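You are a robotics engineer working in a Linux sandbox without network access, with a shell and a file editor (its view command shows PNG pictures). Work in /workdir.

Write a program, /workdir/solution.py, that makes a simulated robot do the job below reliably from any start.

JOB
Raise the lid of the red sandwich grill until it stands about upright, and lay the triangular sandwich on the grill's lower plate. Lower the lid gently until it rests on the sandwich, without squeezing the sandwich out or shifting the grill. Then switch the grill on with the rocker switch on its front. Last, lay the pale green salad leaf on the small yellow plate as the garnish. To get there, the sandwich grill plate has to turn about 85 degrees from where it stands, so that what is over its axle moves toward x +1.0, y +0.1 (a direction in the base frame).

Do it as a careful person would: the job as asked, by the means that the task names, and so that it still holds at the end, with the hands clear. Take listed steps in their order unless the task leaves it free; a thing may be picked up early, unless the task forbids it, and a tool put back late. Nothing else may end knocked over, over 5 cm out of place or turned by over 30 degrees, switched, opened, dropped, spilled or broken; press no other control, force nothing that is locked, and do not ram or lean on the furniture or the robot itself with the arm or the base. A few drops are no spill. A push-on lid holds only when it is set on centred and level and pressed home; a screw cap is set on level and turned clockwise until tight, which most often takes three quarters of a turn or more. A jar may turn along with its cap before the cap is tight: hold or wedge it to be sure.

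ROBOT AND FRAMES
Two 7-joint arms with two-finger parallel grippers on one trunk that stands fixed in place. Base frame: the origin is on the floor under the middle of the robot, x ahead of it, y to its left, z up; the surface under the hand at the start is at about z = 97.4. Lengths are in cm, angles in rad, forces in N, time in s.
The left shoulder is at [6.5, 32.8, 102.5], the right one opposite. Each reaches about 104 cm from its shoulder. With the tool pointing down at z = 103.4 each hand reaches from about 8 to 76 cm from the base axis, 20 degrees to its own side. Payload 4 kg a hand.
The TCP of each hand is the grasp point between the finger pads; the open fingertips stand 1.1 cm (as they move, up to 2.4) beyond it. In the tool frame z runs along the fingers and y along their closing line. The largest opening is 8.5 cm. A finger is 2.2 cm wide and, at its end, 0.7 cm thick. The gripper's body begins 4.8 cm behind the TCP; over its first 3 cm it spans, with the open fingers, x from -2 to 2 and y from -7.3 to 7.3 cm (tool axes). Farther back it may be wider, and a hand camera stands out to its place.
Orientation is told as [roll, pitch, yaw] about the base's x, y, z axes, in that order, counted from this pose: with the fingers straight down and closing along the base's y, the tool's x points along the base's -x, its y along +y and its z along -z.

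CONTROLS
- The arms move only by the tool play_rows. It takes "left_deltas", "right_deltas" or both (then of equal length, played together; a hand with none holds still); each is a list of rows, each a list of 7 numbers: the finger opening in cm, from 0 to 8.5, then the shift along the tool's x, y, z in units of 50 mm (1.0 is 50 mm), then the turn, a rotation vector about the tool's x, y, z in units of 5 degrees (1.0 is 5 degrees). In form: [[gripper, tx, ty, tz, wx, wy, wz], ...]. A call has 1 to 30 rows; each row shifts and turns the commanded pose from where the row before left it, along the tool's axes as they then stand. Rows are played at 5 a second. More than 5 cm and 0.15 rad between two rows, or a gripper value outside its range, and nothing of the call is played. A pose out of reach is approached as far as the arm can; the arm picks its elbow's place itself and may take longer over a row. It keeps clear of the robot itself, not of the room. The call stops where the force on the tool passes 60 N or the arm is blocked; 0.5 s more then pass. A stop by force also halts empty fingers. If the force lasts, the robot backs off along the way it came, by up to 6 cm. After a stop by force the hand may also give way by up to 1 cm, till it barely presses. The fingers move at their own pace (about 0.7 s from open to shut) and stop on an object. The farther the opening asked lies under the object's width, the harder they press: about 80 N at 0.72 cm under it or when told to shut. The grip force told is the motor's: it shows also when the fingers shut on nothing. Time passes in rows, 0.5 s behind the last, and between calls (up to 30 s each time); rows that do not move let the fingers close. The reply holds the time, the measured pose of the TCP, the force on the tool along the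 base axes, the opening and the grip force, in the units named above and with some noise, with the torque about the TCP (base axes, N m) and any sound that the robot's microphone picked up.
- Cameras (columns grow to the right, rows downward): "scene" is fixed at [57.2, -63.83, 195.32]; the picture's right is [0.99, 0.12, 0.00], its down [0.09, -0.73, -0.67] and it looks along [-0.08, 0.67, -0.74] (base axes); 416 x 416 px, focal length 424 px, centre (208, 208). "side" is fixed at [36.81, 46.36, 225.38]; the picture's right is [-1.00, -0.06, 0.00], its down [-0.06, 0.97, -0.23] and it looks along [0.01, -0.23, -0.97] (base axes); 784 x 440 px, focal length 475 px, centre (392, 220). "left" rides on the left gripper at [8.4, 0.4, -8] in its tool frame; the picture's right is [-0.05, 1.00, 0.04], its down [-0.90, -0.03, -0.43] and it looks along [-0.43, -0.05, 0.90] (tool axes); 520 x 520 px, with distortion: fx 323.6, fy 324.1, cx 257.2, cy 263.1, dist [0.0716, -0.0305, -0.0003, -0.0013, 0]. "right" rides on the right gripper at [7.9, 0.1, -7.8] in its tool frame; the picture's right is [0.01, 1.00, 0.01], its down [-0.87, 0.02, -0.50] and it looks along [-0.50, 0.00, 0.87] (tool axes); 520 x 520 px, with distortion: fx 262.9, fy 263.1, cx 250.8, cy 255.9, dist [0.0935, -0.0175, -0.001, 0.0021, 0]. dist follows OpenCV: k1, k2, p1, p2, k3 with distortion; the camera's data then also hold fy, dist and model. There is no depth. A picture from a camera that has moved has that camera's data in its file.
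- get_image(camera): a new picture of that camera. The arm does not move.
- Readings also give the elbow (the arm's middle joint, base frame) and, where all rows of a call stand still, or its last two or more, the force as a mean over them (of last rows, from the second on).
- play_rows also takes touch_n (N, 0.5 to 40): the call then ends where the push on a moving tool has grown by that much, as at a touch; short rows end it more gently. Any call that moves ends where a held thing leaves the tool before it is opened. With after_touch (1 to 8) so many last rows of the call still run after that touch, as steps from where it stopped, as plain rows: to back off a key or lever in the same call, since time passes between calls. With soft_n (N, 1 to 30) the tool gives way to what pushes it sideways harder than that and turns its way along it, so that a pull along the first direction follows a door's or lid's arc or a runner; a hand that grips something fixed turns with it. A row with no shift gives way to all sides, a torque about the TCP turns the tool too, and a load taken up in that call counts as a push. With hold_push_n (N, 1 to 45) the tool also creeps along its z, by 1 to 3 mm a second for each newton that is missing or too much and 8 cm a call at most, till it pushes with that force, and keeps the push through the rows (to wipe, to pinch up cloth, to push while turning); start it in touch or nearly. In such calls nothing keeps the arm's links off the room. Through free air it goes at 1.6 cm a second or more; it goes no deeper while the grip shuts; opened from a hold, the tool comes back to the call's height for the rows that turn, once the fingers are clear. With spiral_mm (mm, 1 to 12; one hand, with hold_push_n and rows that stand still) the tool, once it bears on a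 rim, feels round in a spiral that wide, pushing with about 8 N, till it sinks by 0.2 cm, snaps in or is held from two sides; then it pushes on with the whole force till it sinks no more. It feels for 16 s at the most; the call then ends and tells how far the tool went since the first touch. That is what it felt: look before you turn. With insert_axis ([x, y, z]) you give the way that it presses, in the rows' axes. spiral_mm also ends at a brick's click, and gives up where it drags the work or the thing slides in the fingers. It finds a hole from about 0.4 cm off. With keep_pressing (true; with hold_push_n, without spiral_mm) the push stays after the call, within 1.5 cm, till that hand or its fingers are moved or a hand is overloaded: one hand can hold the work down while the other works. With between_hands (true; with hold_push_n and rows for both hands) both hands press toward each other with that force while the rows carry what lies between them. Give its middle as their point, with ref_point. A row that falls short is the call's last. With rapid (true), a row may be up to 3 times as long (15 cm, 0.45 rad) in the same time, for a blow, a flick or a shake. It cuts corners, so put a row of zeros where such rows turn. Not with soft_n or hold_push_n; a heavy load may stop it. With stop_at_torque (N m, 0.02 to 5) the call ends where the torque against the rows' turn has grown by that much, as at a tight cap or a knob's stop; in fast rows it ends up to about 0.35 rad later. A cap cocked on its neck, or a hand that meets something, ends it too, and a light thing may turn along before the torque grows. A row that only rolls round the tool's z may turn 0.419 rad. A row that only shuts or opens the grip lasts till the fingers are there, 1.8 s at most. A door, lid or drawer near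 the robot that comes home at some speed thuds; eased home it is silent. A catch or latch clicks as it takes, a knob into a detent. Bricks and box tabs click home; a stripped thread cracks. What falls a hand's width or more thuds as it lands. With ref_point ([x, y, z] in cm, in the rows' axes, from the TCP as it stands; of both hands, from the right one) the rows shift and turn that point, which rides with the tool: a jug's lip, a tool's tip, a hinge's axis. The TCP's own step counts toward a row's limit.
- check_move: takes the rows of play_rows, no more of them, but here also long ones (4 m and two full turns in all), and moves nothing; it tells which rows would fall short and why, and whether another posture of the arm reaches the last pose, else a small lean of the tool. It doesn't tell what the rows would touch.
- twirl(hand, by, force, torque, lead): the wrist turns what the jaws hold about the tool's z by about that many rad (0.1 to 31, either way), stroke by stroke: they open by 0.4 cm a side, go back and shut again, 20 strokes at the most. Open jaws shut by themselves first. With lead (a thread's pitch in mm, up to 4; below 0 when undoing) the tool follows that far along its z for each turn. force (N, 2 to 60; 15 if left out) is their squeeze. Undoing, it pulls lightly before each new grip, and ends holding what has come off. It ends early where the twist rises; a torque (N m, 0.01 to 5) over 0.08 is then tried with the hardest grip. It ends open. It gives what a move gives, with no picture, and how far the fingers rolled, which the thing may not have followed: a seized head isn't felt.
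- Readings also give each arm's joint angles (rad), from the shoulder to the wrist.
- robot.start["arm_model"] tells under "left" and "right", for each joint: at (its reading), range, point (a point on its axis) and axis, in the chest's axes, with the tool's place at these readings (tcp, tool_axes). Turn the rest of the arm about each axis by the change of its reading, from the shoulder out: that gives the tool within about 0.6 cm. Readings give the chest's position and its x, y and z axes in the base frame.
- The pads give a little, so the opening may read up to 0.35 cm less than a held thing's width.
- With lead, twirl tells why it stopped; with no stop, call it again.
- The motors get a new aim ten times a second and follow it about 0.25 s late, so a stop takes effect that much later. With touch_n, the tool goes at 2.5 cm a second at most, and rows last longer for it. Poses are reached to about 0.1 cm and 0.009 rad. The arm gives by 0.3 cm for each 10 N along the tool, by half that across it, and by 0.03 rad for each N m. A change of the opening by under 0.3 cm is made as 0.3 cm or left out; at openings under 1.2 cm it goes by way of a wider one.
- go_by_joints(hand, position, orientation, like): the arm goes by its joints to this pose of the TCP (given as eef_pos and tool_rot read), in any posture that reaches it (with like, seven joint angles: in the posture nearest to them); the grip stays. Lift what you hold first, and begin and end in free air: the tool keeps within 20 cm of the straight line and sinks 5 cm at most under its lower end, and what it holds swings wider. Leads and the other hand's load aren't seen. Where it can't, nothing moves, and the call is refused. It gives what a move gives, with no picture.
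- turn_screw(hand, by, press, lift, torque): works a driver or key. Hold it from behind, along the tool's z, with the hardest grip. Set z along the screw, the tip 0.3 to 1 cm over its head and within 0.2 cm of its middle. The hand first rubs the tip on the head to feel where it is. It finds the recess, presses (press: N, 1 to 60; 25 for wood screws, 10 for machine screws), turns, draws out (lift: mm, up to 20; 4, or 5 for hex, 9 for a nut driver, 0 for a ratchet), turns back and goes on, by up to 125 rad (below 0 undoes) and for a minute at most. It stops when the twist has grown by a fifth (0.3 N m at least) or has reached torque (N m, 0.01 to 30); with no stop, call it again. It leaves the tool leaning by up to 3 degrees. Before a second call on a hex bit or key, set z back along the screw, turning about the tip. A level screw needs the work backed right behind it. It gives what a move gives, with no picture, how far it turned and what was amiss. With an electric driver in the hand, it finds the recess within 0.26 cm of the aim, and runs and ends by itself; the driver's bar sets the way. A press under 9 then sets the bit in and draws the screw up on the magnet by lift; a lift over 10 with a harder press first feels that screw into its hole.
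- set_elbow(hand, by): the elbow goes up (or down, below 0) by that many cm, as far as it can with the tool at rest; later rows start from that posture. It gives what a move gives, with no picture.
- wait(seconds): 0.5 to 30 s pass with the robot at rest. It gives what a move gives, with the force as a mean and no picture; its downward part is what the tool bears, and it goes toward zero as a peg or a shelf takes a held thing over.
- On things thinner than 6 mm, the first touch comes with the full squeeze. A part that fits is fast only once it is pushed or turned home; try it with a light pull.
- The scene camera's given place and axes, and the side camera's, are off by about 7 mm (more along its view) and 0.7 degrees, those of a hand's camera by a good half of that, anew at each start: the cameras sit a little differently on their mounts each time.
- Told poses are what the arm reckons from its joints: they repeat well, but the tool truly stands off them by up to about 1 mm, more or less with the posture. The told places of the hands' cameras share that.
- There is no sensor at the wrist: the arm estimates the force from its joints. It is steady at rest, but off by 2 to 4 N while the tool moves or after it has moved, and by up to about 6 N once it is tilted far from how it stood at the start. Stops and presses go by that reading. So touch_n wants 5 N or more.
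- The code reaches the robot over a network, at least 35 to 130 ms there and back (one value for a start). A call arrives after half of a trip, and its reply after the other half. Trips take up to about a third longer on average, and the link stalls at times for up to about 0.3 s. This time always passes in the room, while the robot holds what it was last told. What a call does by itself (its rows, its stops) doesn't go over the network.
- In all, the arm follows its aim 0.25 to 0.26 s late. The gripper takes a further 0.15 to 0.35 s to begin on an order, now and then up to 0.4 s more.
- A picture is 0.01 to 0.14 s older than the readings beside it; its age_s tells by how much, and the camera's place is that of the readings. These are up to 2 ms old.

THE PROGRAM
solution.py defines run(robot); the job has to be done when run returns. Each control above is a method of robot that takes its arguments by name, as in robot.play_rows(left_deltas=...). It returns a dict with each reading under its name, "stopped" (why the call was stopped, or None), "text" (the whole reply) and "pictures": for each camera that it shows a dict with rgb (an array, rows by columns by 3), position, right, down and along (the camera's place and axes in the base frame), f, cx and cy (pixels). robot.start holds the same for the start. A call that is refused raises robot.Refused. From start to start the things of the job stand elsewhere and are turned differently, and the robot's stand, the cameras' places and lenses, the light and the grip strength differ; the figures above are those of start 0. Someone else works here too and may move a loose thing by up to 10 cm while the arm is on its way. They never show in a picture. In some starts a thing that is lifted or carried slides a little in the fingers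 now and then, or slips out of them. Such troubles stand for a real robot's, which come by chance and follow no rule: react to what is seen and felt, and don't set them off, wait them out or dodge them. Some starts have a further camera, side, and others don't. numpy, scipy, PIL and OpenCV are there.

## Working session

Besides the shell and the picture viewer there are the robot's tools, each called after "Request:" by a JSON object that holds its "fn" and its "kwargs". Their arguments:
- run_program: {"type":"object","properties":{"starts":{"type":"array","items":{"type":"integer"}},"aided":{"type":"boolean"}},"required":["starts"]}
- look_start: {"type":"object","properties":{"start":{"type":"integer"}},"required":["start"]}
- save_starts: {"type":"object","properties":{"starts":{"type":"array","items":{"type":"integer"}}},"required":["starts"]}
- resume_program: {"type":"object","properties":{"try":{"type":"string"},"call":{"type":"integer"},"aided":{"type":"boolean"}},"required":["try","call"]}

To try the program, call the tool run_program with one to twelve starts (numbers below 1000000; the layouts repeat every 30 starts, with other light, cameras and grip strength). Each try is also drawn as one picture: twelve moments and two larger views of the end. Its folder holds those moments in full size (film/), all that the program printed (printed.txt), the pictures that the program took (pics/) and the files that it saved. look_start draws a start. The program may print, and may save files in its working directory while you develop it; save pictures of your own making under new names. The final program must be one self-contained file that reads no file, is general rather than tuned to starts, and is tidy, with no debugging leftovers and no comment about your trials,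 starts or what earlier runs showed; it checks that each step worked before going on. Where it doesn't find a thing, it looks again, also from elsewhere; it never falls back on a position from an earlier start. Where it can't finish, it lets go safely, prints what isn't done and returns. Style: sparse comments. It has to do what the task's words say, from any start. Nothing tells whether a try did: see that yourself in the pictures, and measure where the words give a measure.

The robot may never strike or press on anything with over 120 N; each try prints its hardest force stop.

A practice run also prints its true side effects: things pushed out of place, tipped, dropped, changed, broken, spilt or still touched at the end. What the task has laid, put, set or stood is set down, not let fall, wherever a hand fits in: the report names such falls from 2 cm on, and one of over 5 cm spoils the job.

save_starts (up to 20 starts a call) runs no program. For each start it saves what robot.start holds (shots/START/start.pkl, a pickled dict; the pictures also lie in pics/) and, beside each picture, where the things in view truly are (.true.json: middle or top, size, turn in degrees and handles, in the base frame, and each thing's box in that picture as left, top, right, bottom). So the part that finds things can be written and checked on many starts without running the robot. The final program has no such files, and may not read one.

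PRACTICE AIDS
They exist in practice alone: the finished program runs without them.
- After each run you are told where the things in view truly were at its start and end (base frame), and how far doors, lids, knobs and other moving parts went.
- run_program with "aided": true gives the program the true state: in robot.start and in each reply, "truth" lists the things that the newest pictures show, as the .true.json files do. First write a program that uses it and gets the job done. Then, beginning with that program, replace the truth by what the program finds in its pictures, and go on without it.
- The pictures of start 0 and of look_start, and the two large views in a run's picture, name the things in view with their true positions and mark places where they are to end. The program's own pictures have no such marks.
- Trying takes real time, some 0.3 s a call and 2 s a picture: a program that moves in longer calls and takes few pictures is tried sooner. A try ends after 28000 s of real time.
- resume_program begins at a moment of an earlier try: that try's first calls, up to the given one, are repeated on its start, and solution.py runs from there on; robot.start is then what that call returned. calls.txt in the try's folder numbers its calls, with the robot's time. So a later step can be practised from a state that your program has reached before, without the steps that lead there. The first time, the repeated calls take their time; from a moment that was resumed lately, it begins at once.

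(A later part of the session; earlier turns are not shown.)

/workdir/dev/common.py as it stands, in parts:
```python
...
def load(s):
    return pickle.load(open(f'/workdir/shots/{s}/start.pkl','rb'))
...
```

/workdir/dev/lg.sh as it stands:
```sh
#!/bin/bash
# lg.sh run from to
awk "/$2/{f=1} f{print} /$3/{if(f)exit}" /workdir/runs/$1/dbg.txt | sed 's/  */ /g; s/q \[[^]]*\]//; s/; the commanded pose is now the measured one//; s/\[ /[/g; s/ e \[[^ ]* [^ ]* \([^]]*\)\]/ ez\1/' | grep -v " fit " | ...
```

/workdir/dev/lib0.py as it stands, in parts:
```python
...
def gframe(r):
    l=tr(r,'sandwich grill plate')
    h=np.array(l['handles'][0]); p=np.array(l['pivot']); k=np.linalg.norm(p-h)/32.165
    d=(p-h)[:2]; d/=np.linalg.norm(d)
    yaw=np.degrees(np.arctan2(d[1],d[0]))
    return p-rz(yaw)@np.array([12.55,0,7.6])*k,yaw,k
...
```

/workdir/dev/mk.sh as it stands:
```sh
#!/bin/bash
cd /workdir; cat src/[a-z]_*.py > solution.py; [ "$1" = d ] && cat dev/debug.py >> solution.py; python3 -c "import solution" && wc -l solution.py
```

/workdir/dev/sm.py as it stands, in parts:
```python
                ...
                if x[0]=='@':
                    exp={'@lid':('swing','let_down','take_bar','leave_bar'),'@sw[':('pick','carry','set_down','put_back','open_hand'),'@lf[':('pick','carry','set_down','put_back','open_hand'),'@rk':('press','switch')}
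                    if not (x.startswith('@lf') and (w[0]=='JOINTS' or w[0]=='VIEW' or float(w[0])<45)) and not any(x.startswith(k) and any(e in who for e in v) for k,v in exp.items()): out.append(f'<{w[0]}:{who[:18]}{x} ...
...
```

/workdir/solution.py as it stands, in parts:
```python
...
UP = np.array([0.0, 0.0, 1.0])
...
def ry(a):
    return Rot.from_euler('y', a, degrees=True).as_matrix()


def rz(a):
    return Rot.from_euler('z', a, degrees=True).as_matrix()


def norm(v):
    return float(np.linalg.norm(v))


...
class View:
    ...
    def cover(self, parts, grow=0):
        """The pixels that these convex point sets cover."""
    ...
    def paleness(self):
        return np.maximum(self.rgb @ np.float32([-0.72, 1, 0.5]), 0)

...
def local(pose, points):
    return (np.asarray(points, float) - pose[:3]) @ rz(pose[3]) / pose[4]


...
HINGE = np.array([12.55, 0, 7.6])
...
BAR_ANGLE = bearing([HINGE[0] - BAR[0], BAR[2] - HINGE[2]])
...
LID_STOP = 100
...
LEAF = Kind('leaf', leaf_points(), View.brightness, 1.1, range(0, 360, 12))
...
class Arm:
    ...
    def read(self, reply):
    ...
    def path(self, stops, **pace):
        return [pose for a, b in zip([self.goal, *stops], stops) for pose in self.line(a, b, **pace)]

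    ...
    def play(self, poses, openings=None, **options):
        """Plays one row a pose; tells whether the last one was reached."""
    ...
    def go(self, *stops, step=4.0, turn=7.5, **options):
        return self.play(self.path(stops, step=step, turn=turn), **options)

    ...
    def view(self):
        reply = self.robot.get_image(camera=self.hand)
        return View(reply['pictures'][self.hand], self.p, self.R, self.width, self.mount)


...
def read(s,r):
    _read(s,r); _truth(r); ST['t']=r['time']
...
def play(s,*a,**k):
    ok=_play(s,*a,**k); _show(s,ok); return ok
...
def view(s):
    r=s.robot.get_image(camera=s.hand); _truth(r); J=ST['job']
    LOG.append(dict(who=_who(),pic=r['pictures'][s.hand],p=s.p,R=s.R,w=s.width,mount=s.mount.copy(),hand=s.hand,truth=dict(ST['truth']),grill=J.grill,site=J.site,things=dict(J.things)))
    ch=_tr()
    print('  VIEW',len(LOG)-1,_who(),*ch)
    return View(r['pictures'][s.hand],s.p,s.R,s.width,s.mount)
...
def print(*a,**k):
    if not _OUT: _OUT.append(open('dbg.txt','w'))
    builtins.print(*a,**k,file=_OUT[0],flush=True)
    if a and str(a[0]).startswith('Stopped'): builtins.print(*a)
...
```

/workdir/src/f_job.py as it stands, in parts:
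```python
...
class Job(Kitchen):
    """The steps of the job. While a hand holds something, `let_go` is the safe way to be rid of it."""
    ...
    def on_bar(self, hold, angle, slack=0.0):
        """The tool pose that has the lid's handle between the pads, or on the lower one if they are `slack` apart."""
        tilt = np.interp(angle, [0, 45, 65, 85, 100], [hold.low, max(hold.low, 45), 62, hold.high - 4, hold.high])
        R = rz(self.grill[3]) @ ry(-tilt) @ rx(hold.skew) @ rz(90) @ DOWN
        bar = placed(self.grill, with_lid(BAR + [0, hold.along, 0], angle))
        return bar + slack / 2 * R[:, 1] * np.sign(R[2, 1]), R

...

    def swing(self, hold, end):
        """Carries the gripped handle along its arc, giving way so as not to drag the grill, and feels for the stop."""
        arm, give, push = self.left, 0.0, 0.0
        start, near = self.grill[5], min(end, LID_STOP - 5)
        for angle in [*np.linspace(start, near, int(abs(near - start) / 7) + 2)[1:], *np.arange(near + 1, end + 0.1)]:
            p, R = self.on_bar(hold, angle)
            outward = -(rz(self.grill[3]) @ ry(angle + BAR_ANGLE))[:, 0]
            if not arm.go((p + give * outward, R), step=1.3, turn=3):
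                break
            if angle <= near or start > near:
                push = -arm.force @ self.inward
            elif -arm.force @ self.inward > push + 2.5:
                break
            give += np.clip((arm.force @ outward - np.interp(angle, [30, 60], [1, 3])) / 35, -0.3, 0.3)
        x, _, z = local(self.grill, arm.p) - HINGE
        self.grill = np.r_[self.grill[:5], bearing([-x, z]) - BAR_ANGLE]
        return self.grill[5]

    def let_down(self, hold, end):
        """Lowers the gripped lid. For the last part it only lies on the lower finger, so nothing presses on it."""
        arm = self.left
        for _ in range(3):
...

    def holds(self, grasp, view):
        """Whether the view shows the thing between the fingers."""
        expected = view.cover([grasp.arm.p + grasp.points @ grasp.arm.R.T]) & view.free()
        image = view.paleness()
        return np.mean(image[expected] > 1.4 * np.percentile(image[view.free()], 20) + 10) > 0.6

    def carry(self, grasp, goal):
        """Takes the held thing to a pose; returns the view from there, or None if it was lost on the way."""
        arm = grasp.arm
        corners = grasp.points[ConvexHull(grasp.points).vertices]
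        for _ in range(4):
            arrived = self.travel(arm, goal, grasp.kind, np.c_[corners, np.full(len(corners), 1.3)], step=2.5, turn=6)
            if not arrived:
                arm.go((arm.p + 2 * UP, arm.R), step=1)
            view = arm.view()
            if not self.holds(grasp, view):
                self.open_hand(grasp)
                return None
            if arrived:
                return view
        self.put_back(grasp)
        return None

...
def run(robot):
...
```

```bash
cd /workdir; python3 - <<'E'
p='src/f_job.py'; s=open(p).read()
def rep(a,b,n=1):
    global s
    assert s.count(a)==n,(a,s.count(a)); s=s.replace(a,b)
a=s.index('    def swing(self'); b=s.index('        x, _, z = local(self.grill, arm.p) - HINGE')
s=s[:a]+'''    def swing(self, hold, end):
        """Carries the gripped handle along its arc, and feels for the stop at the top.

        The hand gives way so as not to drag the grill. The handle rolls on the pad that bears
        more, so the radial force is set to bring it back to the pads' middle.
        """
        arm, give = self.left, 0.0
        start, near, free = self.grill[5], min(end, LID_STOP - 5), arm.force
        for angle in [*np.linspace(start, near, int(abs(near - start) / 7) + 2)[1:], *np.arange(near + 1, end + 0.1)]:
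            p, R = self.on_bar(hold, angle)
            outward = -(rz(self.grill[3]) @ ry(angle + BAR_ANGLE))[:, 0]
            if not arm.go((p + give * outward, R), step=1.3, turn=3):
                break
            if angle <= near or start > near:
                free = arm.force
            elif norm(arm.force - free) > 3.5:
                break
            spring = np.interp(angle, [40, 60], [0, 5]) if end > start else -8
            wanted = np.interp(angle, [30, 60, 85], [1, 3, 1]) + spring * give
            give += np.clip((arm.force @ outward - wanted) / 27, -0.45, 0.45)
'''+s[b:]
a=s.index('    def holds(self'); b=s.index('    def carry(')
s=s[:a]+'''    def holds(self, grasp, view):
        """Whether the thing is between the fingers: felt there or, since the leaf hardly resists, seen there."""
        arm = grasp.arm
        if grasp.kind is LEAF:
            image, expected = view.paleness(), view.cover([arm.p + grasp.points @ arm.R.T]) & view.free()
            if np.mean(image[expected] > 1.4 * np.percentile(image[view.free()], 20) + 10) > 0.6:
                return True
        felt = arm.squeeze
        for _ in range(5):
            if felt < 1.5:
                arm.play([arm.goal])
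                felt += arm.squeeze
        return felt >= 1.5

'''+s[b:]
open(p,'w').write(s)
E
cat > dev/smoke.py <<'E'
"""Runs solution.py against an ideal arm, with perception stubbed by a logged run."""
import sys,pickle,os,numpy as np
sys.path.insert(0,'/workdir'); os.chdir('/tmp')
import solution as S
from scipy.spatial.transform import Rotation as Rot
L=pickle.load(open('/workdir/runs/011_start24/log.pkl','rb'))
class Robot:
    class Refused(Exception): pass
    def __init__(s):
        s.start=pickle.load(open('/workdir/shots/24/start.pkl','rb')); s.r=dict(s.start); s.n=0
    def play_rows(s,**k):
        s.n+=1; s.r['text']='heard: click' if s.n%5==0 else ''; s.r['truth']=list(L[8]['truth'].values())
        for h in('left','right'):
            for row in k.get(h+'_deltas',[]):
                assert len(k[h+'_deltas'])<=30 and np.linalg.norm(row[1:4])<=1 and np.linalg.norm(row[4:])*5<=8.59 and 0<=row[0]<=8.5,row
                R=Rot.from_euler('xyz',s.r[h+'_tool_rot']).as_matrix()@S.DOWN
                s.r[h+'_eef_pos']=s.r[h+'_eef_pos']+R@row[1:4]*5; s.r[h+'_width']=row[0]; s.r[h+'_gripper_force']=12 if row[0]<7.2 else 0
                s.r[h+'_tool_rot']=Rot.from_matrix(R@Rot.from_rotvec(np.array(row[4:])*5,degrees=True).as_matrix()@S.DOWN).as_euler('xyz')
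        return s.r
    def wait(s,seconds): return s.r
    def go_by_joints(s,hand,position,orientation,like): s.r[hand+'_eef_pos']=np.array(position); s.r[hand+'_tool_rot']=orientation; return s.r
    def get_image(s,camera): return {'pictures':s.start['pictures']}
def find_grill(s): s.grill=s.site=L[6]['site']
def detect(s,view,kind,near=None):
    if not hasattr(s,'once'+kind.name): setattr(s,'once'+kind.name,1); T=dict(s.things); real(s,view,kind,near); s.things=T
    return s.things.setdefault(kind.name,L[7 if kind is S.SANDWICH else 17]['things'][kind.name])
real=S.Job.detect
S.Job.find_grill=find_grill; S.Job.refit_grill=lambda *a,**k:True; S.Job.detect=detect; S.Job.lamp_glow=lambda s,v:200
r=Robot(); S.run(r); print('calls',r.n)
E
dev/mk.sh d; time python3 dev/smoke.py; tail -3 /tmp/dbg.txt
```

```text
1251 solution.py
calls 100
* garnish None
 0 r travel<withdraw  [ 38. -30. 122.] e [0. 0. 0.] w5.76896784756906/12 F [0. 0. 0.] q [ 2.  -0.7  1.   1.6  0.7  1.9  2.2] 
 0 l travel<withdraw  [ 38.  30. 122.] e [0. 0. 0.] w8.5/0 F [0. 0. 0.] q [ 1.9 -0.6  1.2  1.6  0.5  1.8  2.4] heard: click
numpy/_core/fromnumeric.py:3860: RuntimeWarning: Mean of empty slice.
  return _methods._mean(a, axis=axis, dtype=dtype,
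numpy/_core/_methods.py:144: RuntimeWarning: invalid value encountered in scalar divide
  ret = ret.dtype.type(ret / rcount)

real	0m3.703s
user	0m4.051s
sys	0m0.128s
```

```bash
cd /workdir; python3 - <<'E'
p='src/f_job.py'; s=open(p).read()
s=s.replace("if np.mean(image[expected] > 1.4 * np.percentile(image[view.free()], 20) + 10) > 0.6:","if np.sum(image[expected] > 1.4 * np.percentile(image[view.free()], 20) + 10) > 0.6 * expected.sum():")
open(p,'w').write(s)
p='dev/sm.py'; s=open(p).read()
s=s.replace("'@sw[':('pick',","'@sw[':('let_down','pick',")
open(p,'w').write(s)
E
dev/mk.sh d; python3 dev/smoke.py
```

```text
1251 solution.py
calls 100
```

Request:
{"fn": "run_program", "kwargs": {"starts": [29,24,22,6], "aided": true}}

```text
start 29: the program ran to its end; ended at 230 s after 137 calls; force stops 0; side effects: none; picture: runs/016_start29/film.png
truly, at the start (base frame, cm): sandwich grill plate middle [72.0, 5.9, 109.7], turned to -0.0 degrees (shut 0.0, open 100.0); sandwich middle [47.0, 32.6, 102.1], turned -26.0 degrees; endive leaf middle [46.6, 3.2, 100.4], turned 38.0 degrees; used plate middle [42.3, -21.6, 100.8], turned 34.0 degrees; rice cup middle [44.4, -39.9, 104.3], turned -108.0 degrees; rice cooker heat dial middle [56.9, -34.1, 105.3], turned to 210.0 degrees (shut 210.0, open 0.0); toaster oven timer dial middle [63.9, 41.0, 109.8], turned to 0.0 degrees (shut 0.0, open 270.0); toaster oven temperature dial middle [63.9, 41.0, 120.5], turned to 0.0 degrees (shut 0.0, open 270.0); popping corn cup middle [56.5, -56.7, 104.3], turned -87.0 degrees; rice cooker middle [71.0, -35.2, 110.0], turned -94.0 degrees; rice cooker lid middle [71.0, -35.2, 122.9], turned -94.0 degrees; can cupboard drawer middle [57.7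, 24.9, 84.1], slid to 0.0 (shut 0.0, open 44.1); toaster oven door middle [67.3, 64.6, 115.2], turned to -0.0 degrees (shut 0.0, open 88.0); bread roll middle [50.1, 74.0, 102.2]
truly, at the end (base frame, cm): sandwich grill plate middle [72.9, 5.8, 113.0], turned to 12.8 degrees (shut 0.0, open 100.0); sandwich middle [70.9, 4.5, 108.1]; sandwich grill switch middle [58.8, -5.0, 102.7], turned to 7.0 degrees (shut -7.0, open 7.0); endive leaf middle [42.4, -21.4, 101.3], turned 32.0 degrees; used plate middle [42.3, -21.6, 100.8], turned 34.0 degrees; rice cup middle [44.4, -39.9, 104.3], turned -108.0 degrees; rice cooker heat dial middle [56.9, -34.1, 105.3], turned to 210.0 degrees (shut 210.0, open 0.0); toaster oven temperature dial middle [63.9, 41.0, 120.5], turned to 0.0 degrees (shut 0.0, open 270.0); toaster oven timer dial middle [63.9, 41.0, 109.8], turned to 0.0 degrees (shut 0.0, open 270.0); rice cooker lid middle [71.0, -35.2, 122.9], turned -94.0 degrees; rice cooker middle [71.0, -35.2, 110.0], turned -94.0 degrees; popping corn cup middle [56.5, -56.7, 104.3], turned -87.0 degrees; can cupboard drawer middle [57.7, 24.9, 84.1], slid to 0.0 (shut 0.0, open 44.1)
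truly, parts that move: sandwich grill plate turns from 0 (shut) to 100 (open) degrees: -0 at the start, -0 to 100 on the way, 12.8 at the end; rice cooker heat dial turns from 210 (shut) to 0 (open) degrees: 210 at the start, 210 to 210 on the way, 210 at the end; toaster oven timer dial turns from 0 (shut) to 270 (open) degrees: 0 at the start, 0 to 0 on the way, 0 at the end; toaster oven temperature dial turns from 0 (shut) to 270 (open) degrees: 0 at the start, 0 to 0 on the way, 0 at the end; can cupboard drawer slides from 0 (shut) to 441 (open) mm: 0 at the start, 0 to 0 on the way, 0 at the end; toaster oven door turns from 0 (shut) to 88 (open) degrees: -0 at the start, -0 to -0 on the way, -0 at the end; sandwich grill switch turns from -7 (shut) to 7 (open) degrees: -7 at the start, -7 to 7 on the way, 7 at the end

start 24: the program ran to its end; ended at 343 s after 205 calls; force stops 0; side effects: grill was pushed out of place; picture: runs/016_start24/film.png
truly, at the start (base frame, cm): sandwich grill plate middle [63.0, 3.9, 104.5], turned to -0.0 degrees (shut 0.0, open 100.0); sandwich middle [42.8, 29.2, 97.2], turned 86.0 degrees; sandwich grill switch middle [50.1, -6.0, 97.8], turned to -7.0 degrees (shut -7.0, open 7.0); endive leaf middle [44.3, -1.8, 95.6], turned -166.0 degrees; used plate middle [34.9, -26.9, 95.9], turned -85.0 degrees; rice cooker heat dial middle [47.3, -33.6, 100.3], turned to 210.0 degrees (shut 210.0, open 0.0); rice cup middle [37.8, -44.5, 99.3], turned -110.0 degrees; toaster oven temperature dial middle [56.5, 37.7, 114.7], turned to 0.0 degrees (shut 0.0, open 270.0); toaster oven timer dial middle [56.5, 37.7, 104.5], turned to 0.0 degrees (shut 0.0, open 270.0); rice cooker lid middle [60.6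, -35.1, 117.0], turned -97.0 degrees; rice cooker middle [60.6, -35.1, 104.7], turned -97.0 degrees; toaster oven door middle [60.6, 60.0, 109.7], turned to -0.0 degrees (shut 0.0, open 88.0); can cupboard drawer middle [50.0, 22.5, 80.0], slid to 0.0 (shut 0.0, open 42.0); bread roll middle [49.0, 68.0, 97.3]; sandwich grill middle [65.4, 3.7, 98.4], turned -97.0 degrees
truly, at the end (base frame, cm): sandwich grill plate middle [70.9, 1.2, 107.4], turned to 12.0 degrees (shut 0.0, open 100.0); sandwich middle [69.7, 2.6, 102.9]; sandwich grill switch middle [57.2, -8.7, 97.7], turned to 7.0 degrees (shut -7.0, open 7.0); endive leaf middle [35.1, -26.5, 96.4], turned 27.0 degrees; used plate middle [34.9, -26.8, 95.9], turned -85.0 degrees; toaster oven temperature dial middle [56.5, 37.7, 114.7], turned to 0.0 degrees (shut 0.0, open 270.0); rice cooker heat dial middle [47.3, -33.6, 100.3], turned to 210.0 degrees (shut 210.0, open 0.0); rice cooker lid middle [60.6, -35.1, 117.0], turned -97.0 degrees; toaster oven timer dial middle [56.5, 37.7, 104.5], turned to 0.0 degrees (shut 0.0, open 270.0); rice cup middle [37.8, -44.5, 99.3], turned -110.0 degrees; rice cooker middle [60.6, -35.1, 104.7], turned -97.0 degrees; popping corn cup middle [40.4, -59.2, 99.3], turned -133.0 degrees; toaster oven door middle [60.6, 60.0, 109.7], turned to -0.0 degrees (shut 0.0, open 88.0); can cupboard drawer middle [50.0, 22.5, 80.0], slid to 0.0 (shut 0.0, open 42.0)
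truly, parts that move: sandwich grill plate turns from 0 (shut) to 100 (open) degrees: -0 at the start, -0 to 100 on the way, 12 at the end; sandwich grill switch turns from -7 (shut) to 7 (open) degrees: -7 at the start, -7 to 7 on the way, 7 at the end; rice cooker heat dial turns from 210 (shut) to 0 (open) degrees: 210 at the start, 210 to 210 on the way, 210 at the end; toaster oven temperature dial turns from 0 (shut) to 270 (open) degrees: 0 at the start, 0 to 0 on the way, 0 at the end; toaster oven timer dial turns from 0 (shut) to 270 (open) degrees: 0 at the start, 0 to 0 on the way, 0 at the end; toaster oven door turns from 0 (shut) to 88 (open) degrees: -0 at the start, -0 to -0 on the way, -0 at the end; can cupboard drawer slides from 0 (shut) to 420 (open) mm: 0 at the start, 0 to 0 on the way, 0 at the end

start 22: the program ran to its end; ended at 251 s after 136 calls; force stops 0; side effects: none; picture: runs/016_start22/film.png
truly, at the start (base frame, cm): sandwich grill plate middle [61.3, 14.7, 98.5], turned to -0.0 degrees (shut 0.0, open 100.0); sandwich middle [31.5, 44.5, 91.7], turned 82.0 degrees; sandwich grill switch middle [50.3, 3.9, 92.2], turned to -7.0 degrees (shut -7.0, open 7.0); endive leaf middle [33.7, 10.3, 90.1], turned -111.0 degrees; used plate middle [37.4, -12.4, 90.4], turned -16.0 degrees; toaster oven temperature dial middle [51.3, 45.6, 108.2], turned to 0.0 degrees (shut 0.0, open 270.0); rice cup middle [36.0, -31.5, 93.6], turned -123.0 degrees; toaster oven timer dial middle [51.3, 45.6, 98.6], turned to 0.0 degrees (shut 0.0, open 270.0); popping corn cup middle [48.1, -40.8, 93.6], turned -79.0 degrees; rice cooker heat dial middle [50.8, -22.4, 94.6], turned to 210.0 degrees (shut 210.0, open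 0.0); rice cooker lid middle [63.5, -22.3, 110.4], turned -90.0 degrees; rice cooker middle [63.5, -22.3, 98.7], turned -90.0 degrees; sandwich grill middle [63.6, 14.7, 92.8], turned -90.0 degrees; toaster oven door middle [52.6, 67.1, 103.5], turned to -0.0 degrees (shut 0.0, open 88.0); bread roll middle [35.7, 65.9, 91.8]; can cupboard drawer middle [47.0, 30.7, 75.4], slid to 0.0 (shut 0.0, open 39.7)
truly, at the end (base frame, cm): sandwich grill plate middle [62.1, 14.7, 101.4], turned to 12.1 degrees (shut 0.0, open 100.0); sandwich middle [61.0, 13.6, 97.0]; sandwich grill switch middle [50.3, 3.9, 92.2], turned to 7.0 degrees (shut -7.0, open 7.0); endive leaf middle [37.7, -12.0, 90.9], turned 15.0 degrees; used plate middle [37.4, -12.4, 90.4], turned -16.0 degrees; toaster oven temperature dial middle [51.3, 45.6, 108.2], turned to 0.0 degrees (shut 0.0, open 270.0); rice cup middle [36.0, -31.5, 93.6], turned -123.0 degrees; rice cooker lid middle [63.5, -22.3, 110.4], turned -90.0 degrees; toaster oven timer dial middle [51.3, 45.6, 98.6], turned to 0.0 degrees (shut 0.0, open 270.0); rice cooker heat dial middle [50.8, -22.4, 94.6], turned to 210.0 degrees (shut 210.0, open 0.0); popping corn cup middle [48.1, -40.8, 93.6], turned -79.0 degrees; rice cooker middle [63.5, -22.3, 98.7], turned -90.0 degrees; sandwich grill middle [63.6, 14.7, 92.8], turned -90.0 degrees; toaster oven door middle [52.6, 67.1, 103.5], turned to -0.0 degrees (shut 0.0, open 88.0)
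truly, parts that move: sandwich grill plate turns from 0 (shut) to 100 (open) degrees: -0 at the start, -0 to 100 on the way, 12.1 at the end; sandwich grill switch turns from -7 (shut) to 7 (open) degrees: -7 at the start, -7 to 7 on the way, 7 at the end; toaster oven temperature dial turns from 0 (shut) to 270 (open) degrees: 0 at the start, 0 to 0 on the way, 0 at the end; toaster oven timer dial turns from 0 (shut) to 270 (open) degrees: 0 at the start, 0 to 0 on the way, 0 at the end; rice cooker heat dial turns from 210 (shut) to 0 (open) degrees: 210 at the start, 210 to 210 on the way, 210 at the end; toaster oven door turns from 0 (shut) to 88 (open) degrees: -0 at the start, -0 to -0 on the way, -0 at the end; can cupboard drawer slides from 0 (shut) to 397 (open) mm: 0 at the start, 0 to 0 on the way, 0 at the end

start 6: the program ran to its end; ended at 290 s after 203 calls; force stops 0; side effects: none; picture: runs/016_start6/film.png
truly, at the start (base frame, cm): sandwich grill plate middle [62.0, 13.6, 94.4], turned to -0.0 degrees (shut 0.0, open 100.0); sandwich middle [36.9, 12.4, 87.8], turned 152.0 degrees; sandwich grill switch middle [51.5, 3.0, 88.3], turned to -7.0 degrees (shut -7.0, open 7.0); endive leaf middle [33.9, 1.7, 86.3], turned 121.0 degrees; used plate middle [39.6, -17.6, 86.6], turned -32.0 degrees; toaster oven temperature dial middle [51.9, 43.3, 103.8], turned to 0.0 degrees (shut 0.0, open 270.0); rice cup middle [39.6, -39.6, 89.7], turned -51.0 degrees; toaster oven timer dial middle [51.9, 43.3, 94.5], turned to 0.0 degrees (shut 0.0, open 270.0); rice cooker heat dial middle [52.4, -22.3, 90.6], turned to 210.0 degrees (shut 210.0, open 0.0); popping corn cup middle [49.2, -49.4, 89.7], turned -139.0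 degrees; rice cooker lid middle [64.7, -22.1, 105.9], turned -89.0 degrees; rice cooker middle [64.7, -22.1, 94.6], turned -89.0 degrees; toaster oven door middle [52.8, 64.0, 99.2], turned to -0.0 degrees (shut 0.0, open 88.0); sandwich grill middle [64.2, 13.6, 88.8], turned -89.0 degrees; can cupboard drawer middle [47.9, 28.8, 72.1], slid to 0.0 (shut 0.0, open 38.3); popcorn bowl middle [54.8, -64.3, 89.7], turned -120.0 degrees
truly, at the end (base frame, cm): sandwich grill plate middle [63.9, 13.5, 96.8], turned to 10.7 degrees (shut 0.0, open 100.0); sandwich middle [61.4, 12.7, 93.0]; sandwich grill switch middle [53.6, 2.1, 88.3], turned to -6.9 degrees (shut -7.0, open 7.0); endive leaf middle [34.3, 7.1, 86.3], turned 51.0 degrees; used plate middle [39.6, -17.6, 86.6], turned -32.0 degrees; toaster oven temperature dial middle [51.9, 43.3, 103.8], turned to 0.0 degrees (shut 0.0, open 270.0); rice cooker lid middle [64.7, -22.1, 105.9], turned -89.0 degrees; toaster oven timer dial middle [51.9, 43.3, 94.5], turned to 0.0 degrees (shut 0.0, open 270.0); rice cup middle [39.6, -39.6, 89.7], turned -51.0 degrees; rice cooker heat dial middle [52.4, -22.3, 90.6], turned to 210.0 degrees (shut 210.0, open 0.0); popping corn cup middle [49.2, -49.4, 89.7], turned -139.0 degrees; rice cooker middle [64.7, -22.1, 94.6], turned -89.0 degrees; toaster oven door middle [52.8, 64.0, 99.2], turned to -0.0 degrees (shut 0.0, open 88.0); grocery carton middle [67.0, -3.6, 142.2], turned -86.0 degrees
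truly, parts that move: sandwich grill plate turns from 0 (shut) to 100 (open) degrees: -0 at the start, -0 to 100 on the way, 10.7 at the end; sandwich grill switch turns from -7 (shut) to 7 (open) degrees: -7 at the start, -7 to -6.8 on the way, -6.9 at the end; toaster oven temperature dial turns from 0 (shut) to 270 (open) degrees: 0 at the start, 0 to 0 on the way, 0 at the end; toaster oven timer dial turns from 0 (shut) to 270 (open) degrees: 0 at the start, 0 to 0 on the way, 0 at the end; rice cooker heat dial turns from 210 (shut) to 0 (open) degrees: 210 at the start, 210 to 210 on the way, 210 at the end; toaster oven door turns from 0 (shut) to 88 (open) degrees: -0 at the start, -0 to -0 on the way, -0 at the end; can cupboard drawer slides from 0 (shut) to 383 (open) mm: 0 at the start, 0 to 0 on the way, 0 at the end
Stopped: the grill's lamp did not come on. Not done: switching the grill on, laying the leaf on the plate.
```

```bash
cd /workdir; python3 dev/sm.py 016
```

```text
016_start22 no-sa no-le g[ 0.01  0.07 -0.01] yaw0.0 k-0.1 m0.99 H0,0,28,90 top97 bar0.2[0.2,1.0] sa:t20h83w263 w6.25/2.9 J H0,0,28,90 bar-0.1[-1.7,0.0] no-le pr:t50h45w180 L52 PT5 L240 J le:t10h103w283 
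    F ['9@55:swing<rais', '8@56:swing<rais', '8@51:swing<rais'] qmax [2.3 1.  2.7 2.3 2.4 1.8 2.5] q6min 0.5
016_start24 g[-0.2  -0.16 -0.19] yaw-0.2 k0.4 m0.98 H0,0,42,90 top100 bar0.2[-0.1,0.9] J sa:t20h-94w86 w6.64/3.4 H0,0,42,90 bar0.1[-0.8,0.7] pr:t40h8w158 <177:switch_on<_run_cod@lf[44.8,-1.8,96.1](-164.0,21)> <178:switch_on<_run_cod@lf[44.7,-1.8,95.7](-164.0,4)> L53 <179:press<switch_on<_r@lf[45.1,-1.9,96.2](-159.0,24)> <180:press<switch_on<_r@lf[45.0,-2.1,96.0](-155.0,18)> <181:press<switch_on<_r@lf[45.0,-2.1,95.9](-153.0,13)> <182:press<switch_on<_r@lf[45.0,-2.1,95.6](-152.0,0)> <184:press<switch_on<_r@lf[45.2,-2.1,95.6](-150.0,0)> <186:press<switch_on<_r@lf[45.5,-2.1,95.9](-150.0,9)> PT4 <186:switch_on<_run_cod@lf[45.3,-2.1,95.8](-153.0,7)> L254 <188:switch_on<_run_cod@lf[45.7,-2.0,95.6](-152.0,0)> <191:travel<garnish<_ru@lf[46.3,-1.6,95.6](-144.0,0)> <192:grip<garnish<_run_@lf[46.6,-1.2,95.6](-143.0,0)> <194:travel<look<find<g@lf[47.4,-0.3,95.6](-155.0,0)> <196:travel<look<find<g@lf[48.4,0.3,95.6](-170.0,0)> le:t41h-67w275 <203:travel<pick<garnis@lid14.5> no-le <210:travel<look<find<p@lid12.4> <210:travel<look<find<p@gr[64.3,4.4,98.4](-93.0,0)> no-le <219:travel<pick<garnis@lid16.4> <219:travel<pick<garnis@sandwichgrillcord[83.8,-8.6,99.1](None,None)> <220:travel<pick<garnis@lid18.4> <221:pick<garnish<_run_@lid19.2> <221:pick<garnish<_run_@gr[64.7,4.6,98.4](-95.0,1)> <226:pick<garnish<_run_@lid19.7> <229:pick<garnish<_run_@lid22.2> <233:travel<carry<serve@lid12.3> NOTHELD le:t20h-96w264 <254:travel<pick<garnis@lid13.0> <254:travel<pick<garnis@gr[70.1,4.5,98.5](-95.0,1)> <254:travel<pick<garnis@sandwichgrillcord[86.3,-9.7,99.1](None,None)> <255:travel<pick<garnis@gr[71.7,4.4,98.4](-93.0,0)> <255:travel<pick<garnis@sandwichgrillcord[87.0,-10.0,99.1](None,None)>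 no-le <260:travel<look<find<p@lid12.2> <260:travel<look<find<p@gr[67.7,1.6,98.4](-97.0,0)> 
   !260 r travel<look<find<pick<garn SHORT @lid12.2 @sw[65.2,3.2,102.9](None,None) @gr[67.7,1.6,98.4](-97.0,0)
    J no-le <276:travel<pick<garnis@lid13.7> <276:travel<pick<garnis@gr[69.7,1.6,98.4](-98.0,0)> <276:travel<pick<garnis@sandwichgrillcord[86.0,-11.9,99.3](None,None)> <277:travel<pick<garnis@lid12.6> <277:travel<pick<garnis@gr[71.5,1.2,98.4](-97.0,0)> <277:travel<pick<garnis@sandwichgrillcord[86.6,-12.5,99.4](None,None)> <278:pick<garnish<_run_@gr[72.3,1.0,98.4](-96.0,0)> <279:pick<garnish<_run_@lid8.2> <280:grip<pick<garnish<@lid9.0> <282:pick<garnish<_run_@lid12.2> 
   !282 r pick<garnish<_run_code<_ru SHORT stopped in row 2 (right hand): the held thing left the tool @lid12.2 @sw[69.8,2.6,102.
    <285:pick<garnish<_run_@lid14.9> <290:travel<carry<serve@lid12.0> NOTHELD le:t30h50w230 
   !314 r pick<garnish<_run_code<_ru SHORT stopped in row 2 (right hand): the held thing left the tool @lf[49.0,-0.3,96.0](133.0,
    
    F ['31@280:grip<pick<', '28@255:travel<pic', '27@279:pick<garni'] qmax [2.2 1.  2.5 2.1 1.3 2.  2.1] q6min -0.2
016_start29 g[ 0.14 -0.03 -0.03] yaw0.0 k0.7 m0.98 H6,-8,42,90 top98 bar0.2[-0.1,1.0] sa:t30h-26w154 sa:t30h-26w154 w6.98/3.8 H6,-8,42,90 
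   !129 l swing<let_down<lower_lid<_ SHORT stopped in row 3 (left hand): the held thing left the tool @lid47.7 bar0.0,-2.0
    bar-0.4[-2.0,-0.0] pr:t45h11w146 L63 PT7 L255 J le:t10h-52w308 
   !208 r pick<garnish<_run_code<_ru SHORT stopped in row 2 (right hand): the held thing left the tool @lf[46.6,3.4,101.0](33.0,0
    
    F ['9@117:swing<let_', '8@48:swing<rais', '8@45:swing<rais'] qmax [1.8 0.8 2.4 2.  0.8 1.7 1.9] q6min 0.1
016_start6 g[-0.25 -0.04  0.23] yaw-0.2 k0.2 m0.98 H0,0,28,90 top99 bar0.5[-0.9,0.7] sa:t30h152w152 w5.95/3.1 J H0,0,28,90 
   !137 l swing<let_down<lower_lid<_ SHORT stopped in row 2 (left hand): the held thing left the tool @lid50.9 bar0.0,-2.2
    <138:swing<let_down<low@gr[63.2,13.3,88.8](-90.0,0)> <138:swing<let_down<low@sandwichgrillcord[82.2,3.8,89.5](None,None)> bar0.1[-2.2,0.2] pr:t50h45w180 L37 <192:press<switch_on<_r@gr[63.4,13.4,88.8](-89.0,0)> <195:press<switch_on<_r@gr[63.6,13.4,88.8](-89.0,0)> PF8 L41 pr:t50h46w181 L35 <217:press<switch_on<_r@gr[63.8,13.4,88.8](-88.0,0)> <217:press<switch_on<_r@sandwichgrillcord[82.7,4.0,89.5](None,None)> <219:press<switch_on<_r@gr[64.0,13.4,88.8](-88.0,0)> <222:press<switch_on<_r@gr[64.2,13.5,88.8](-87.0,0)> PF8 L40 pr:t50h48w183 L33 <246:press<switch_on<_r@gr[64.4,13.5,88.8](-87.0,0)> <248:press<switch_on<_r@sandwichgrillcord[83.2,4.1,89.5](None,None)> <249:press<switch_on<_r@sw[61.4,12.7,93.0](None,None)> <249:press<switch_on<_r@lid11.1> <249:press<switch_on<_r@gr[64.6,13.5,88.8](-86.0,0)> <252:press<switch_on<_r@gr[64.8,13.6,88.8](-86.0,0)> PF8 L37 pr:t50h49w184 L40 <275:press<switch_on<_r@gr[65.0,13.6,88.8](-85.0,0)> <276:press<switch_on<_r@gr[65.2,13.6,88.8](-85.0,0)> <279:press<switch_on<_r@gr[65.4,13.7,88.8](-84.0,0)> <279:press<switch_on<_r@sandwichgrillcord[83.7,4.2,89.5](None,None)> PF9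 L35 
   Stopped: the grill's lamp did not come on. Not done: switching the grill on, laying the leaf on the plate. 
    F ['14@138:swing<let_', '14@129:swing<let_', '12@130:swing<let_'] qmax [2.2 0.9 2.6 2.4 2.5 1.6 1.9] q6min -0.5
```

```bash
cd /workdir; for s in 6 29; do dev/lg.sh 016_start$s "grip<take_bar<lower" "grip<let_down" | sed 's/ l [a-z_<]* \[[^]]*\]/ /' | grep -v "^\*"; echo; done;  dev/lg.sh 016_start6 "lamp_glow" "\* press" | sed 's/ r [a-z_<]* / /; s/w0[^ ]*//' | tail -15; grep " 16[5-9]\.\| 17[0-3]\." runs/016_start29/calls.txt | tr '\n' ';'; dev/lg.sh 016_start29 "lamp_glow" "\* press" | sed 's/ r [a-z_<]* / /; s/w0[^ ]*//'
```

```text
 116  ez0. w4.77/0.2 F [2.5 -0.5 -1.3]  bar-7.5,20.0
 120  ez-0.03 w4.77/0.0 F [2.7 -0.5 -1.8]  bar-19.1,14.7
 124  ez-0.04 w4.77/0.2 F [3.4 -1.7 -3.3]  bar0.3,5.1
 126  ez0.04 w4.77/0.1 F [3.1 -0.7 -1.5]  bar0.4,0.2
 127  ez-0.37 w1.98/22.7 F [2.7 -0.3 -4.4]  bar-0.0,0.2
 129  ez-0.35 w1.98/22.9 F [2.8 -0.5 -14.1]  @lid93.4 bar0.0,0.1
 130  ez0.09 w1.98/22.7 F [5.1 -1.4 -10.4]  @lid86.5 bar-0.0,-0.1
 131  ez0.47 w1.98/23.0 F [3.6 -0.8 0.8]  @lid79.9 bar-0.1,-0.1
 132  ez0.63 w1.98/22.3 F [2.5 -2.5 3.3]  @lid73.1 bar-0.0,-0.2
 134  ez0.7  w1.98/21.8 F [0.9 -2.3 4.4]  @lid66.5 bar-0.1,-0.5
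 135  ez0.8  w1.98/21.7 F [-1.6 -1. 4.7]  @lid60.1 bar-0.1,-0.7
 136  ez0.87 w2.24/36.2 F [-2.4 -0.7 5. ]  @lid53.8 bar-0.0,-1.0
 137 l swing<let_down<lower_lid<_ SHORT [60.1 13.68 113.87] ez0. w1.79/1.7 F [1.3 -0.2 -1.9]  stopped in row 2 (left hand): the held thing left the tool @lid50.9 bar0.0,-2.2
 138  ez-0.67 w1.98/15.3 F [8.1 -0.5 -11.9]  @lid48.8 @sw[61.3,12.6,93.3](None,None) @gr[63.2,13.3,88.8](-90.0,0) @sandwichgrillcord[82.2,3.8,89.5](Non
 140  ez-0.71 w2.4/1.3 F [0.4 -0.7 -3.2]  @lid48.2 bar0.2,-0.8

 106  ez0.09 w4.8/0.0 F [2.2 -1.2 0.1]  bar-44.0,23.5
 108  ez-0.05 w4.8/0.1 F [1.8 -0.6 1.5]  bar-21.9,16.3
 112  ez-0.07 w4.8/0.0 F [1.5 -2.2 -3.1]  bar0.2,4.7
 114  ez-0.04 w4.8/0.2 F [1.8 -1.6 -1.3]  bar0.2,-0.3
 115  ez-0.16 w2.3/18.9 F [0.3 -1. -0.8]  bar0.1,-0.3
 117  ez-0.13 w2.5/19.2 F [7.1 -4.1 -3.7]  @lid93.4 bar0.2,-0.4
 119  ez-0.  w2.57/19.0 F [4.8 -1.8 -1. ]  @lid86.5 bar0.1,-0.5
 120  ez-0.04 w2.81/26.5 F [4. 0.6 -1.1]  @lid79.6 bar0.1,-0.8
 122  ez-0.18 w2.92/28.0 F [4. -0.5 -0.1]  @lid72.8 bar0.1,-1.1
 124  ez-0.53 w3.12/35.3 F [4.9 2.4 -2.8]  @lid65.7 bar0.1,-1.6
 125  ez-0.51 w2.89/31.6 F [4.4 2.1 -4.8]  @lid59.4 bar0.1,-1.9
 127  ez-0.45 w2.61/13.1 F [4.4 1.5 -1.3]  @lid53.3 bar-0.1,-2.0
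 129 l swing<let_down<lower_lid<_ SHORT [68.4 12. 131.06] ez0. w2.07/8.5 F [2.6 -0.7 -1.4]  stopped in row 3 (left hand): the held thing left the tool @lid47.7 bar0.0,-2.0
 129  ez-0.02 w2.73/1.4 F [0.8 -2.3 -1.5]  @lid46.9 bar0.3,-2.1

 186 [47.47 2.49 89.3 ] ez0.03  F [-2.2 1. -1.6] 
 187 [47.57 2.53 89.31] ez0.04  F [-1.9 0.8 -1.1] 
 188 [47.69 2.51 89.29] ez0.02  F [-2.1 1.1 -1.2] 
 188 [47.87 2.54 89.31] ez0.04  F [-2.6 1.8 -0.5] 
 189 [47.89 2.56 89.31] ez0.04  F [-3.4 1.3 -1. ] 
 190 [48. 2.6 89.35] ez0.08  F [-5.9 0.9 -0.3] 
 191 [48.04 2.58 89.37] ez0.17  F [-5.7 2.2 0.1] 
 192 [48.06 2.61 89.29] ez0.16  F [-7.6 1.8 1. ] 
 192 [48.2 2.62 89.2 ] ez0.14  F [-7.1 1. 0.4]  @gr[63.4,13.4,88.8](-89.0,0)
 193 [48.26 2.63 89.11] ez0.12  F [-6.6 0.5 0.6] 
 194 [48.34 2.65 89.02] ez0.1   F [-6. 0.9 -0.3] 
 195 [48.47 2.63 89.01] ez0.16  F [-6.5 -0.1 0.9]  @gr[63.6,13.4,88.8](-89.0,0)
 196 [48.52 2.63 88.89] ez0.11  F [-7.5 0.9 0.2] 
 196 [48.65 2.68 88.74] ez0.03  F [-6.2 0.4 -1. ] 
* press False
91 167.3 s play_rows;92 168.6 s play_rows;93 169.4 s play_rows;94 169.5 s get_image;95 170.3 s play_rows;96 171.1 s play_rows;97 171.8 s play_rows;98 172.6 s play_rows;99 173.4 s play_rows;* lamp_glow 63.0
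 170 [55.47 -5.13 102.75] ez-0.04  F [-0.2 -0.8 -0.9] 
 171 [55.6 -5.23 102.75] ez-0.04  F [-0.3 0.2 -1.1] 
 172 [55.76 -5.21 102.77] ez-0.02  F [-0.5 0.3 -0.9] 
 173 [55.89 -5.21 102.77] ez-0.02  F [-0.4 0.5 -1.3] 
 173 [56. -5.21 102.8 ] ez0.01  F [-0.5 0.2 -0.9] 
 174 [56.04 -5.21 102.79] ez-0.   F [-2.6 -0.4 -0.9] 
 175 [56.05 -5.22 102.76] ez-0.03  F [-4.4 0. -0.3]  @rk-6.5
 176 [56.06 -5.22 102.77] ez0.05  F [-6.9 -0.7 0.5] 
 176 [56.11 -5.23 102.74] ez0.09  F [-7.2 -1. 1.6]  @rk-3.0
 177 [56.31 -5.2 102.62] ez0.04  F [-6.7 0.2 1.5]  heard: click @rk7.0
* press True
```

```bash
cd /workdir; cat > dev/x_rock.py <<'E'
import numpy as np
from scipy.spatial.transform import Rotation as Rot
DOWN=np.diag([-1.,1,-1])
def run(robot):
    r=robot.start; R=Rot.from_euler('xyz',r['right_tool_rot']).as_matrix()@DOWN
    sw=[t for t in r['truth'] if 'switch' in t['name']][0]; pv=np.array(sw['pivot']); a=np.array(sw['axis']); inw=np.array([-a[1],a[0],0]); UP=np.array([0,0,1.])
    C=np.array([[x,y,2.4] for x in(-1.1,1.1) for y in(-.7,.7)])@R.T; lead=C[(C@inw).argmax()]
    def go(d):
        r=robot.play_rows(right_deltas=[[0,*(d@R/5).tolist(),0,0,0]]); return np.array(r['right_eef_pos']),np.array(r['right_force'])
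    def probe(d,n,first):
        p,f0=go(d*first)
        for i in range(1,n):
            p,f=go(d*0.1)
            if (f0-f)@d>3: break
        go(-d*(first+0.1*i)); return p,(f-f0).round(1)
    p,f=probe(-UP,16,0.1); print('counter: lowest corner at',round(p[2]+C[:,2].min(),2),'lead above lowest',round(lead[2]-C[:,2].min(),2),f)
    for dz in (0,-.2,-.15,-.15,-.1):
        go(dz*UP); p,f=probe(inw,14,0.4); q=p+lead-pv; print('x%.2f z%.2f'%(q@inw,q[2]),f)
E
cp dev/x_rock.py solution.py; grep " 18[3-6]\." runs/016_start6/calls.txt | tr '\n' ';'; python3 -c "
import sys; sys.path.insert(0,'dev'); import common
print(common.gframe(6),common.gframe(29))"
```

```text
99 183.6 s play_rows;100 184.3 s play_rows;101 185.1 s play_rows;102 186.0 s play_rows;103 186.8 s play_rows;(array([64.15, 13.67, 85.7 ]), array([[ 1.  , -0.02,  0.  ],
       [ 0.02,  1.  ,  0.  ],
       [ 0.  ,  0.  ,  1.  ]]), np.float64(0.880994699951333)) (array([74.44,  5.68, 99.7 ]), array([[ 1.  ,  0.08,  0.  ],
       [-0.08,  1.  ,  0.  ],
       [ 0.  ,  0.  ,  1.  ]]), np.float64(1.0114007931074789))
```

Request:
{"fn": "resume_program", "kwargs": {"try": "016_start29", "call": 93, "aided": true}}

```text
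start 29: the program crashed; ended at 169 s after 0 calls; force stops 0; side effects: none; picture: runs/017_start29/film.png
truly, at the start (base frame, cm): sandwich grill plate middle [72.0, 5.9, 109.7], turned to -0.0 degrees (shut 0.0, open 100.0); sandwich middle [47.0, 32.6, 102.1], turned -26.0 degrees; endive leaf middle [46.6, 3.2, 100.4], turned 38.0 degrees; used plate middle [42.3, -21.6, 100.8], turned 34.0 degrees; rice cup middle [44.4, -39.9, 104.3], turned -108.0 degrees; rice cooker heat dial middle [56.9, -34.1, 105.3], turned to 210.0 degrees (shut 210.0, open 0.0); toaster oven timer dial middle [63.9, 41.0, 109.8], turned to 0.0 degrees (shut 0.0, open 270.0); toaster oven temperature dial middle [63.9, 41.0, 120.5], turned to 0.0 degrees (shut 0.0, open 270.0); popping corn cup middle [56.5, -56.7, 104.3], turned -87.0 degrees; rice cooker middle [71.0, -35.2, 110.0], turned -94.0 degrees; rice cooker lid middle [71.0, -35.2, 122.9], turned -94.0 degrees; can cupboard drawer middle [57.7, 24.9, 84.1], slid to 0.0 (shut 0.0, open 44.1); toaster oven door middle [67.3, 64.6, 115.2], turned to -0.0 degrees (shut 0.0, open 88.0); bread roll middle [50.1, 74.0, 102.2]
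truly, at the end (base frame, cm): sandwich grill plate middle [72.8, 5.8, 113.0], turned to 12.8 degrees (shut 0.0, open 100.0); sandwich middle [70.9, 4.5, 108.1]; second sandwich grill plate top [72.6, 5.9, 106.0], turned -94.0 degrees; sandwich grill switch middle [58.8, -5.0, 102.7], turned to -7.0 degrees (shut -7.0, open 7.0); endive leaf middle [46.6, 3.2, 100.4], turned 38.0 degrees; used plate middle [42.3, -21.6, 100.8], turned 34.0 degrees; sandwich grill middle [74.4, 5.7, 103.3], turned -94.0 degrees; rice cooker heat dial middle [56.9, -34.1, 105.3], turned to 210.0 degrees (shut 210.0, open 0.0); toaster oven temperature dial middle [63.9, 41.0, 120.5], turned to 0.0 degrees (shut 0.0, open 270.0); rice cooker middle [71.0, -35.2, 110.0], turned -94.0 degrees; toaster oven timer dial middle [63.9, 41.0, 109.8], turned to 0.0 degrees (shut 0.0, open 270.0); can cupboard drawer middle [57.7, 24.9, 84.1], slid to 0.0 (shut 0.0, open 44.1); rice cup middle [44.4, -39.9, 104.3], turned -108.0 degrees; bread roll middle [49.9, 73.9, 102.6], turned -153.0 degrees; rice cooker lid middle [71.0, -35.2, 122.9], turned -94.0 degrees; toaster oven door middle [67.3, 64.6, 115.2], turned to -0.0 degrees (shut 0.0, open 88.0)
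truly, parts that move: sandwich grill plate turns from 0 (shut) to 100 (open) degrees: -0 at the start, -0 to 100 on the way, 12.8 at the end; rice cooker heat dial turns from 210 (shut) to 0 (open) degrees: 210 at the start, 210 to 210 on the way, 210 at the end; toaster oven timer dial turns from 0 (shut) to 270 (open) degrees: 0 at the start, 0 to 0 on the way, 0 at the end; toaster oven temperature dial turns from 0 (shut) to 270 (open) degrees: 0 at the start, 0 to 0 on the way, 0 at the end; can cupboard drawer slides from 0 (shut) to 441 (open) mm: 0 at the start, 0 to 0 on the way, 0 at the end; toaster oven door turns from 0 (shut) to 88 (open) degrees: -0 at the start, -0 to -0 on the way, -0 at the end; sandwich grill switch turns from -7 (shut) to 7 (open) degrees: -7 at the start, -7 to -7 on the way, -7 at the end
Traceback (most recent call last):
  File "solution.py", line 6, in run
    sw=[t for t in r['truth'] if 'switch' in t['name']][0]; pv=np.array(sw['pivot']); a=np.array(sw['axis']); inw=np.array([-a[1],a[0],0]); UP=np.array([0,0,1.])
       ~~~~~~~~~~~~~~~~~~~~~~~~~~~~~~~~~~~~~~~~~~~~~~~~^^^
IndexError: list index out of range
```

```bash
cd /workdir; sed -i "s/sw=\[t for t in r\['truth'\] if/sw=[t for t in robot.get_image(camera='right')['truth'] if/" dev/x_rock.py; cp dev/x_rock.py solution.py
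```

```text
(no output)
```

Request:
{"fn": "resume_program", "kwargs": {"try": "016_start29", "call": 93, "aided": true}}

```text
start 29: the program ran to its end; ended at 213 s after 56 calls; force stops 0; side effects: the hand isn't clear of grill switch; picture: runs/018_start29/film.png
truly, at the start (base frame, cm): sandwich grill plate middle [72.0, 5.9, 109.7], turned to -0.0 degrees (shut 0.0, open 100.0); sandwich middle [47.0, 32.6, 102.1], turned -26.0 degrees; endive leaf middle [46.6, 3.2, 100.4], turned 38.0 degrees; used plate middle [42.3, -21.6, 100.8], turned 34.0 degrees; rice cup middle [44.4, -39.9, 104.3], turned -108.0 degrees; rice cooker heat dial middle [56.9, -34.1, 105.3], turned to 210.0 degrees (shut 210.0, open 0.0); toaster oven timer dial middle [63.9, 41.0, 109.8], turned to 0.0 degrees (shut 0.0, open 270.0); toaster oven temperature dial middle [63.9, 41.0, 120.5], turned to 0.0 degrees (shut 0.0, open 270.0); popping corn cup middle [56.5, -56.7, 104.3], turned -87.0 degrees; rice cooker middle [71.0, -35.2, 110.0], turned -94.0 degrees; rice cooker lid middle [71.0, -35.2, 122.9], turned -94.0 degrees; can cupboard drawer middle [57.7, 24.9, 84.1], slid to 0.0 (shut 0.0, open 44.1); toaster oven door middle [67.3, 64.6, 115.2], turned to -0.0 degrees (shut 0.0, open 88.0); bread roll middle [50.1, 74.0, 102.2]
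truly, at the end (base frame, cm): sandwich grill plate middle [72.8, 5.8, 113.0], turned to 12.8 degrees (shut 0.0, open 100.0); sandwich middle [70.9, 4.5, 108.1]; second sandwich grill plate top [72.6, 5.9, 106.0], turned -94.0 degrees; sandwich grill switch middle [58.8, -5.0, 102.7], turned to -7.0 degrees (shut -7.0, open 7.0); endive leaf middle [46.6, 3.2, 100.4], turned 38.0 degrees; used plate middle [42.3, -21.6, 100.8], turned 34.0 degrees; sandwich grill middle [74.4, 5.7, 103.3], turned -94.0 degrees; rice cooker heat dial middle [56.9, -34.1, 105.3], turned to 210.0 degrees (shut 210.0, open 0.0); toaster oven temperature dial middle [63.9, 41.0, 120.5], turned to 0.0 degrees (shut 0.0, open 270.0); rice cooker middle [71.0, -35.2, 110.0], turned -94.0 degrees; can cupboard drawer middle [57.7, 24.9, 84.1], slid to 0.0 (shut 0.0, open 44.1); toaster oven timer dial middle [63.9, 41.0, 109.8], turned to 0.0 degrees (shut 0.0, open 270.0); rice cup middle [44.4, -39.9, 104.3], turned -108.0 degrees; bread roll middle [49.9, 73.9, 102.6], turned -153.0 degrees; rice cooker lid middle [71.0, -35.2, 122.9], turned -94.0 degrees; toaster oven door middle [67.3, 64.6, 115.2], turned to -0.0 degrees (shut 0.0, open 88.0)
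truly, parts that move: sandwich grill plate turns from 0 (shut) to 100 (open) degrees: -0 at the start, -0 to 12.8 on the way, 12.8 at the end; rice cooker heat dial turns from 210 (shut) to 0 (open) degrees: 210 at the start, 210 to 210 on the way, 210 at the end; toaster oven timer dial turns from 0 (shut) to 270 (open) degrees: 0 at the start, 0 to 0 on the way, 0 at the end; toaster oven temperature dial turns from 0 (shut) to 270 (open) degrees: 0 at the start, 0 to 0 on the way, 0 at the end; can cupboard drawer slides from 0 (shut) to 441 (open) mm: 0 at the start, 0 to 0 on the way, 0 at the end; toaster oven door turns from 0 (shut) to 88 (open) degrees: -0 at the start, -0 to -0 on the way, -0 at the end; sandwich grill switch turns from -7 (shut) to 7 (open) degrees: -7 at the start, -7 to -6.4 on the way, -7 at the end
counter: lowest corner at 99.51 lead above lowest 1.8 [0.6 1.2 3.5]
x-0.20 z-0.47 [-4.3 -0.9  0.1]
x-0.24 z-0.68 [-3.7 -0.8 -1.7]
x-0.27 z-0.85 [-5.1 -0.3  0.2]
x-0.27 z-1.03 [-3.3  0.1 -1. ]
x-0.26 z-1.12 [-3.5 -0.9 -0.4]
```

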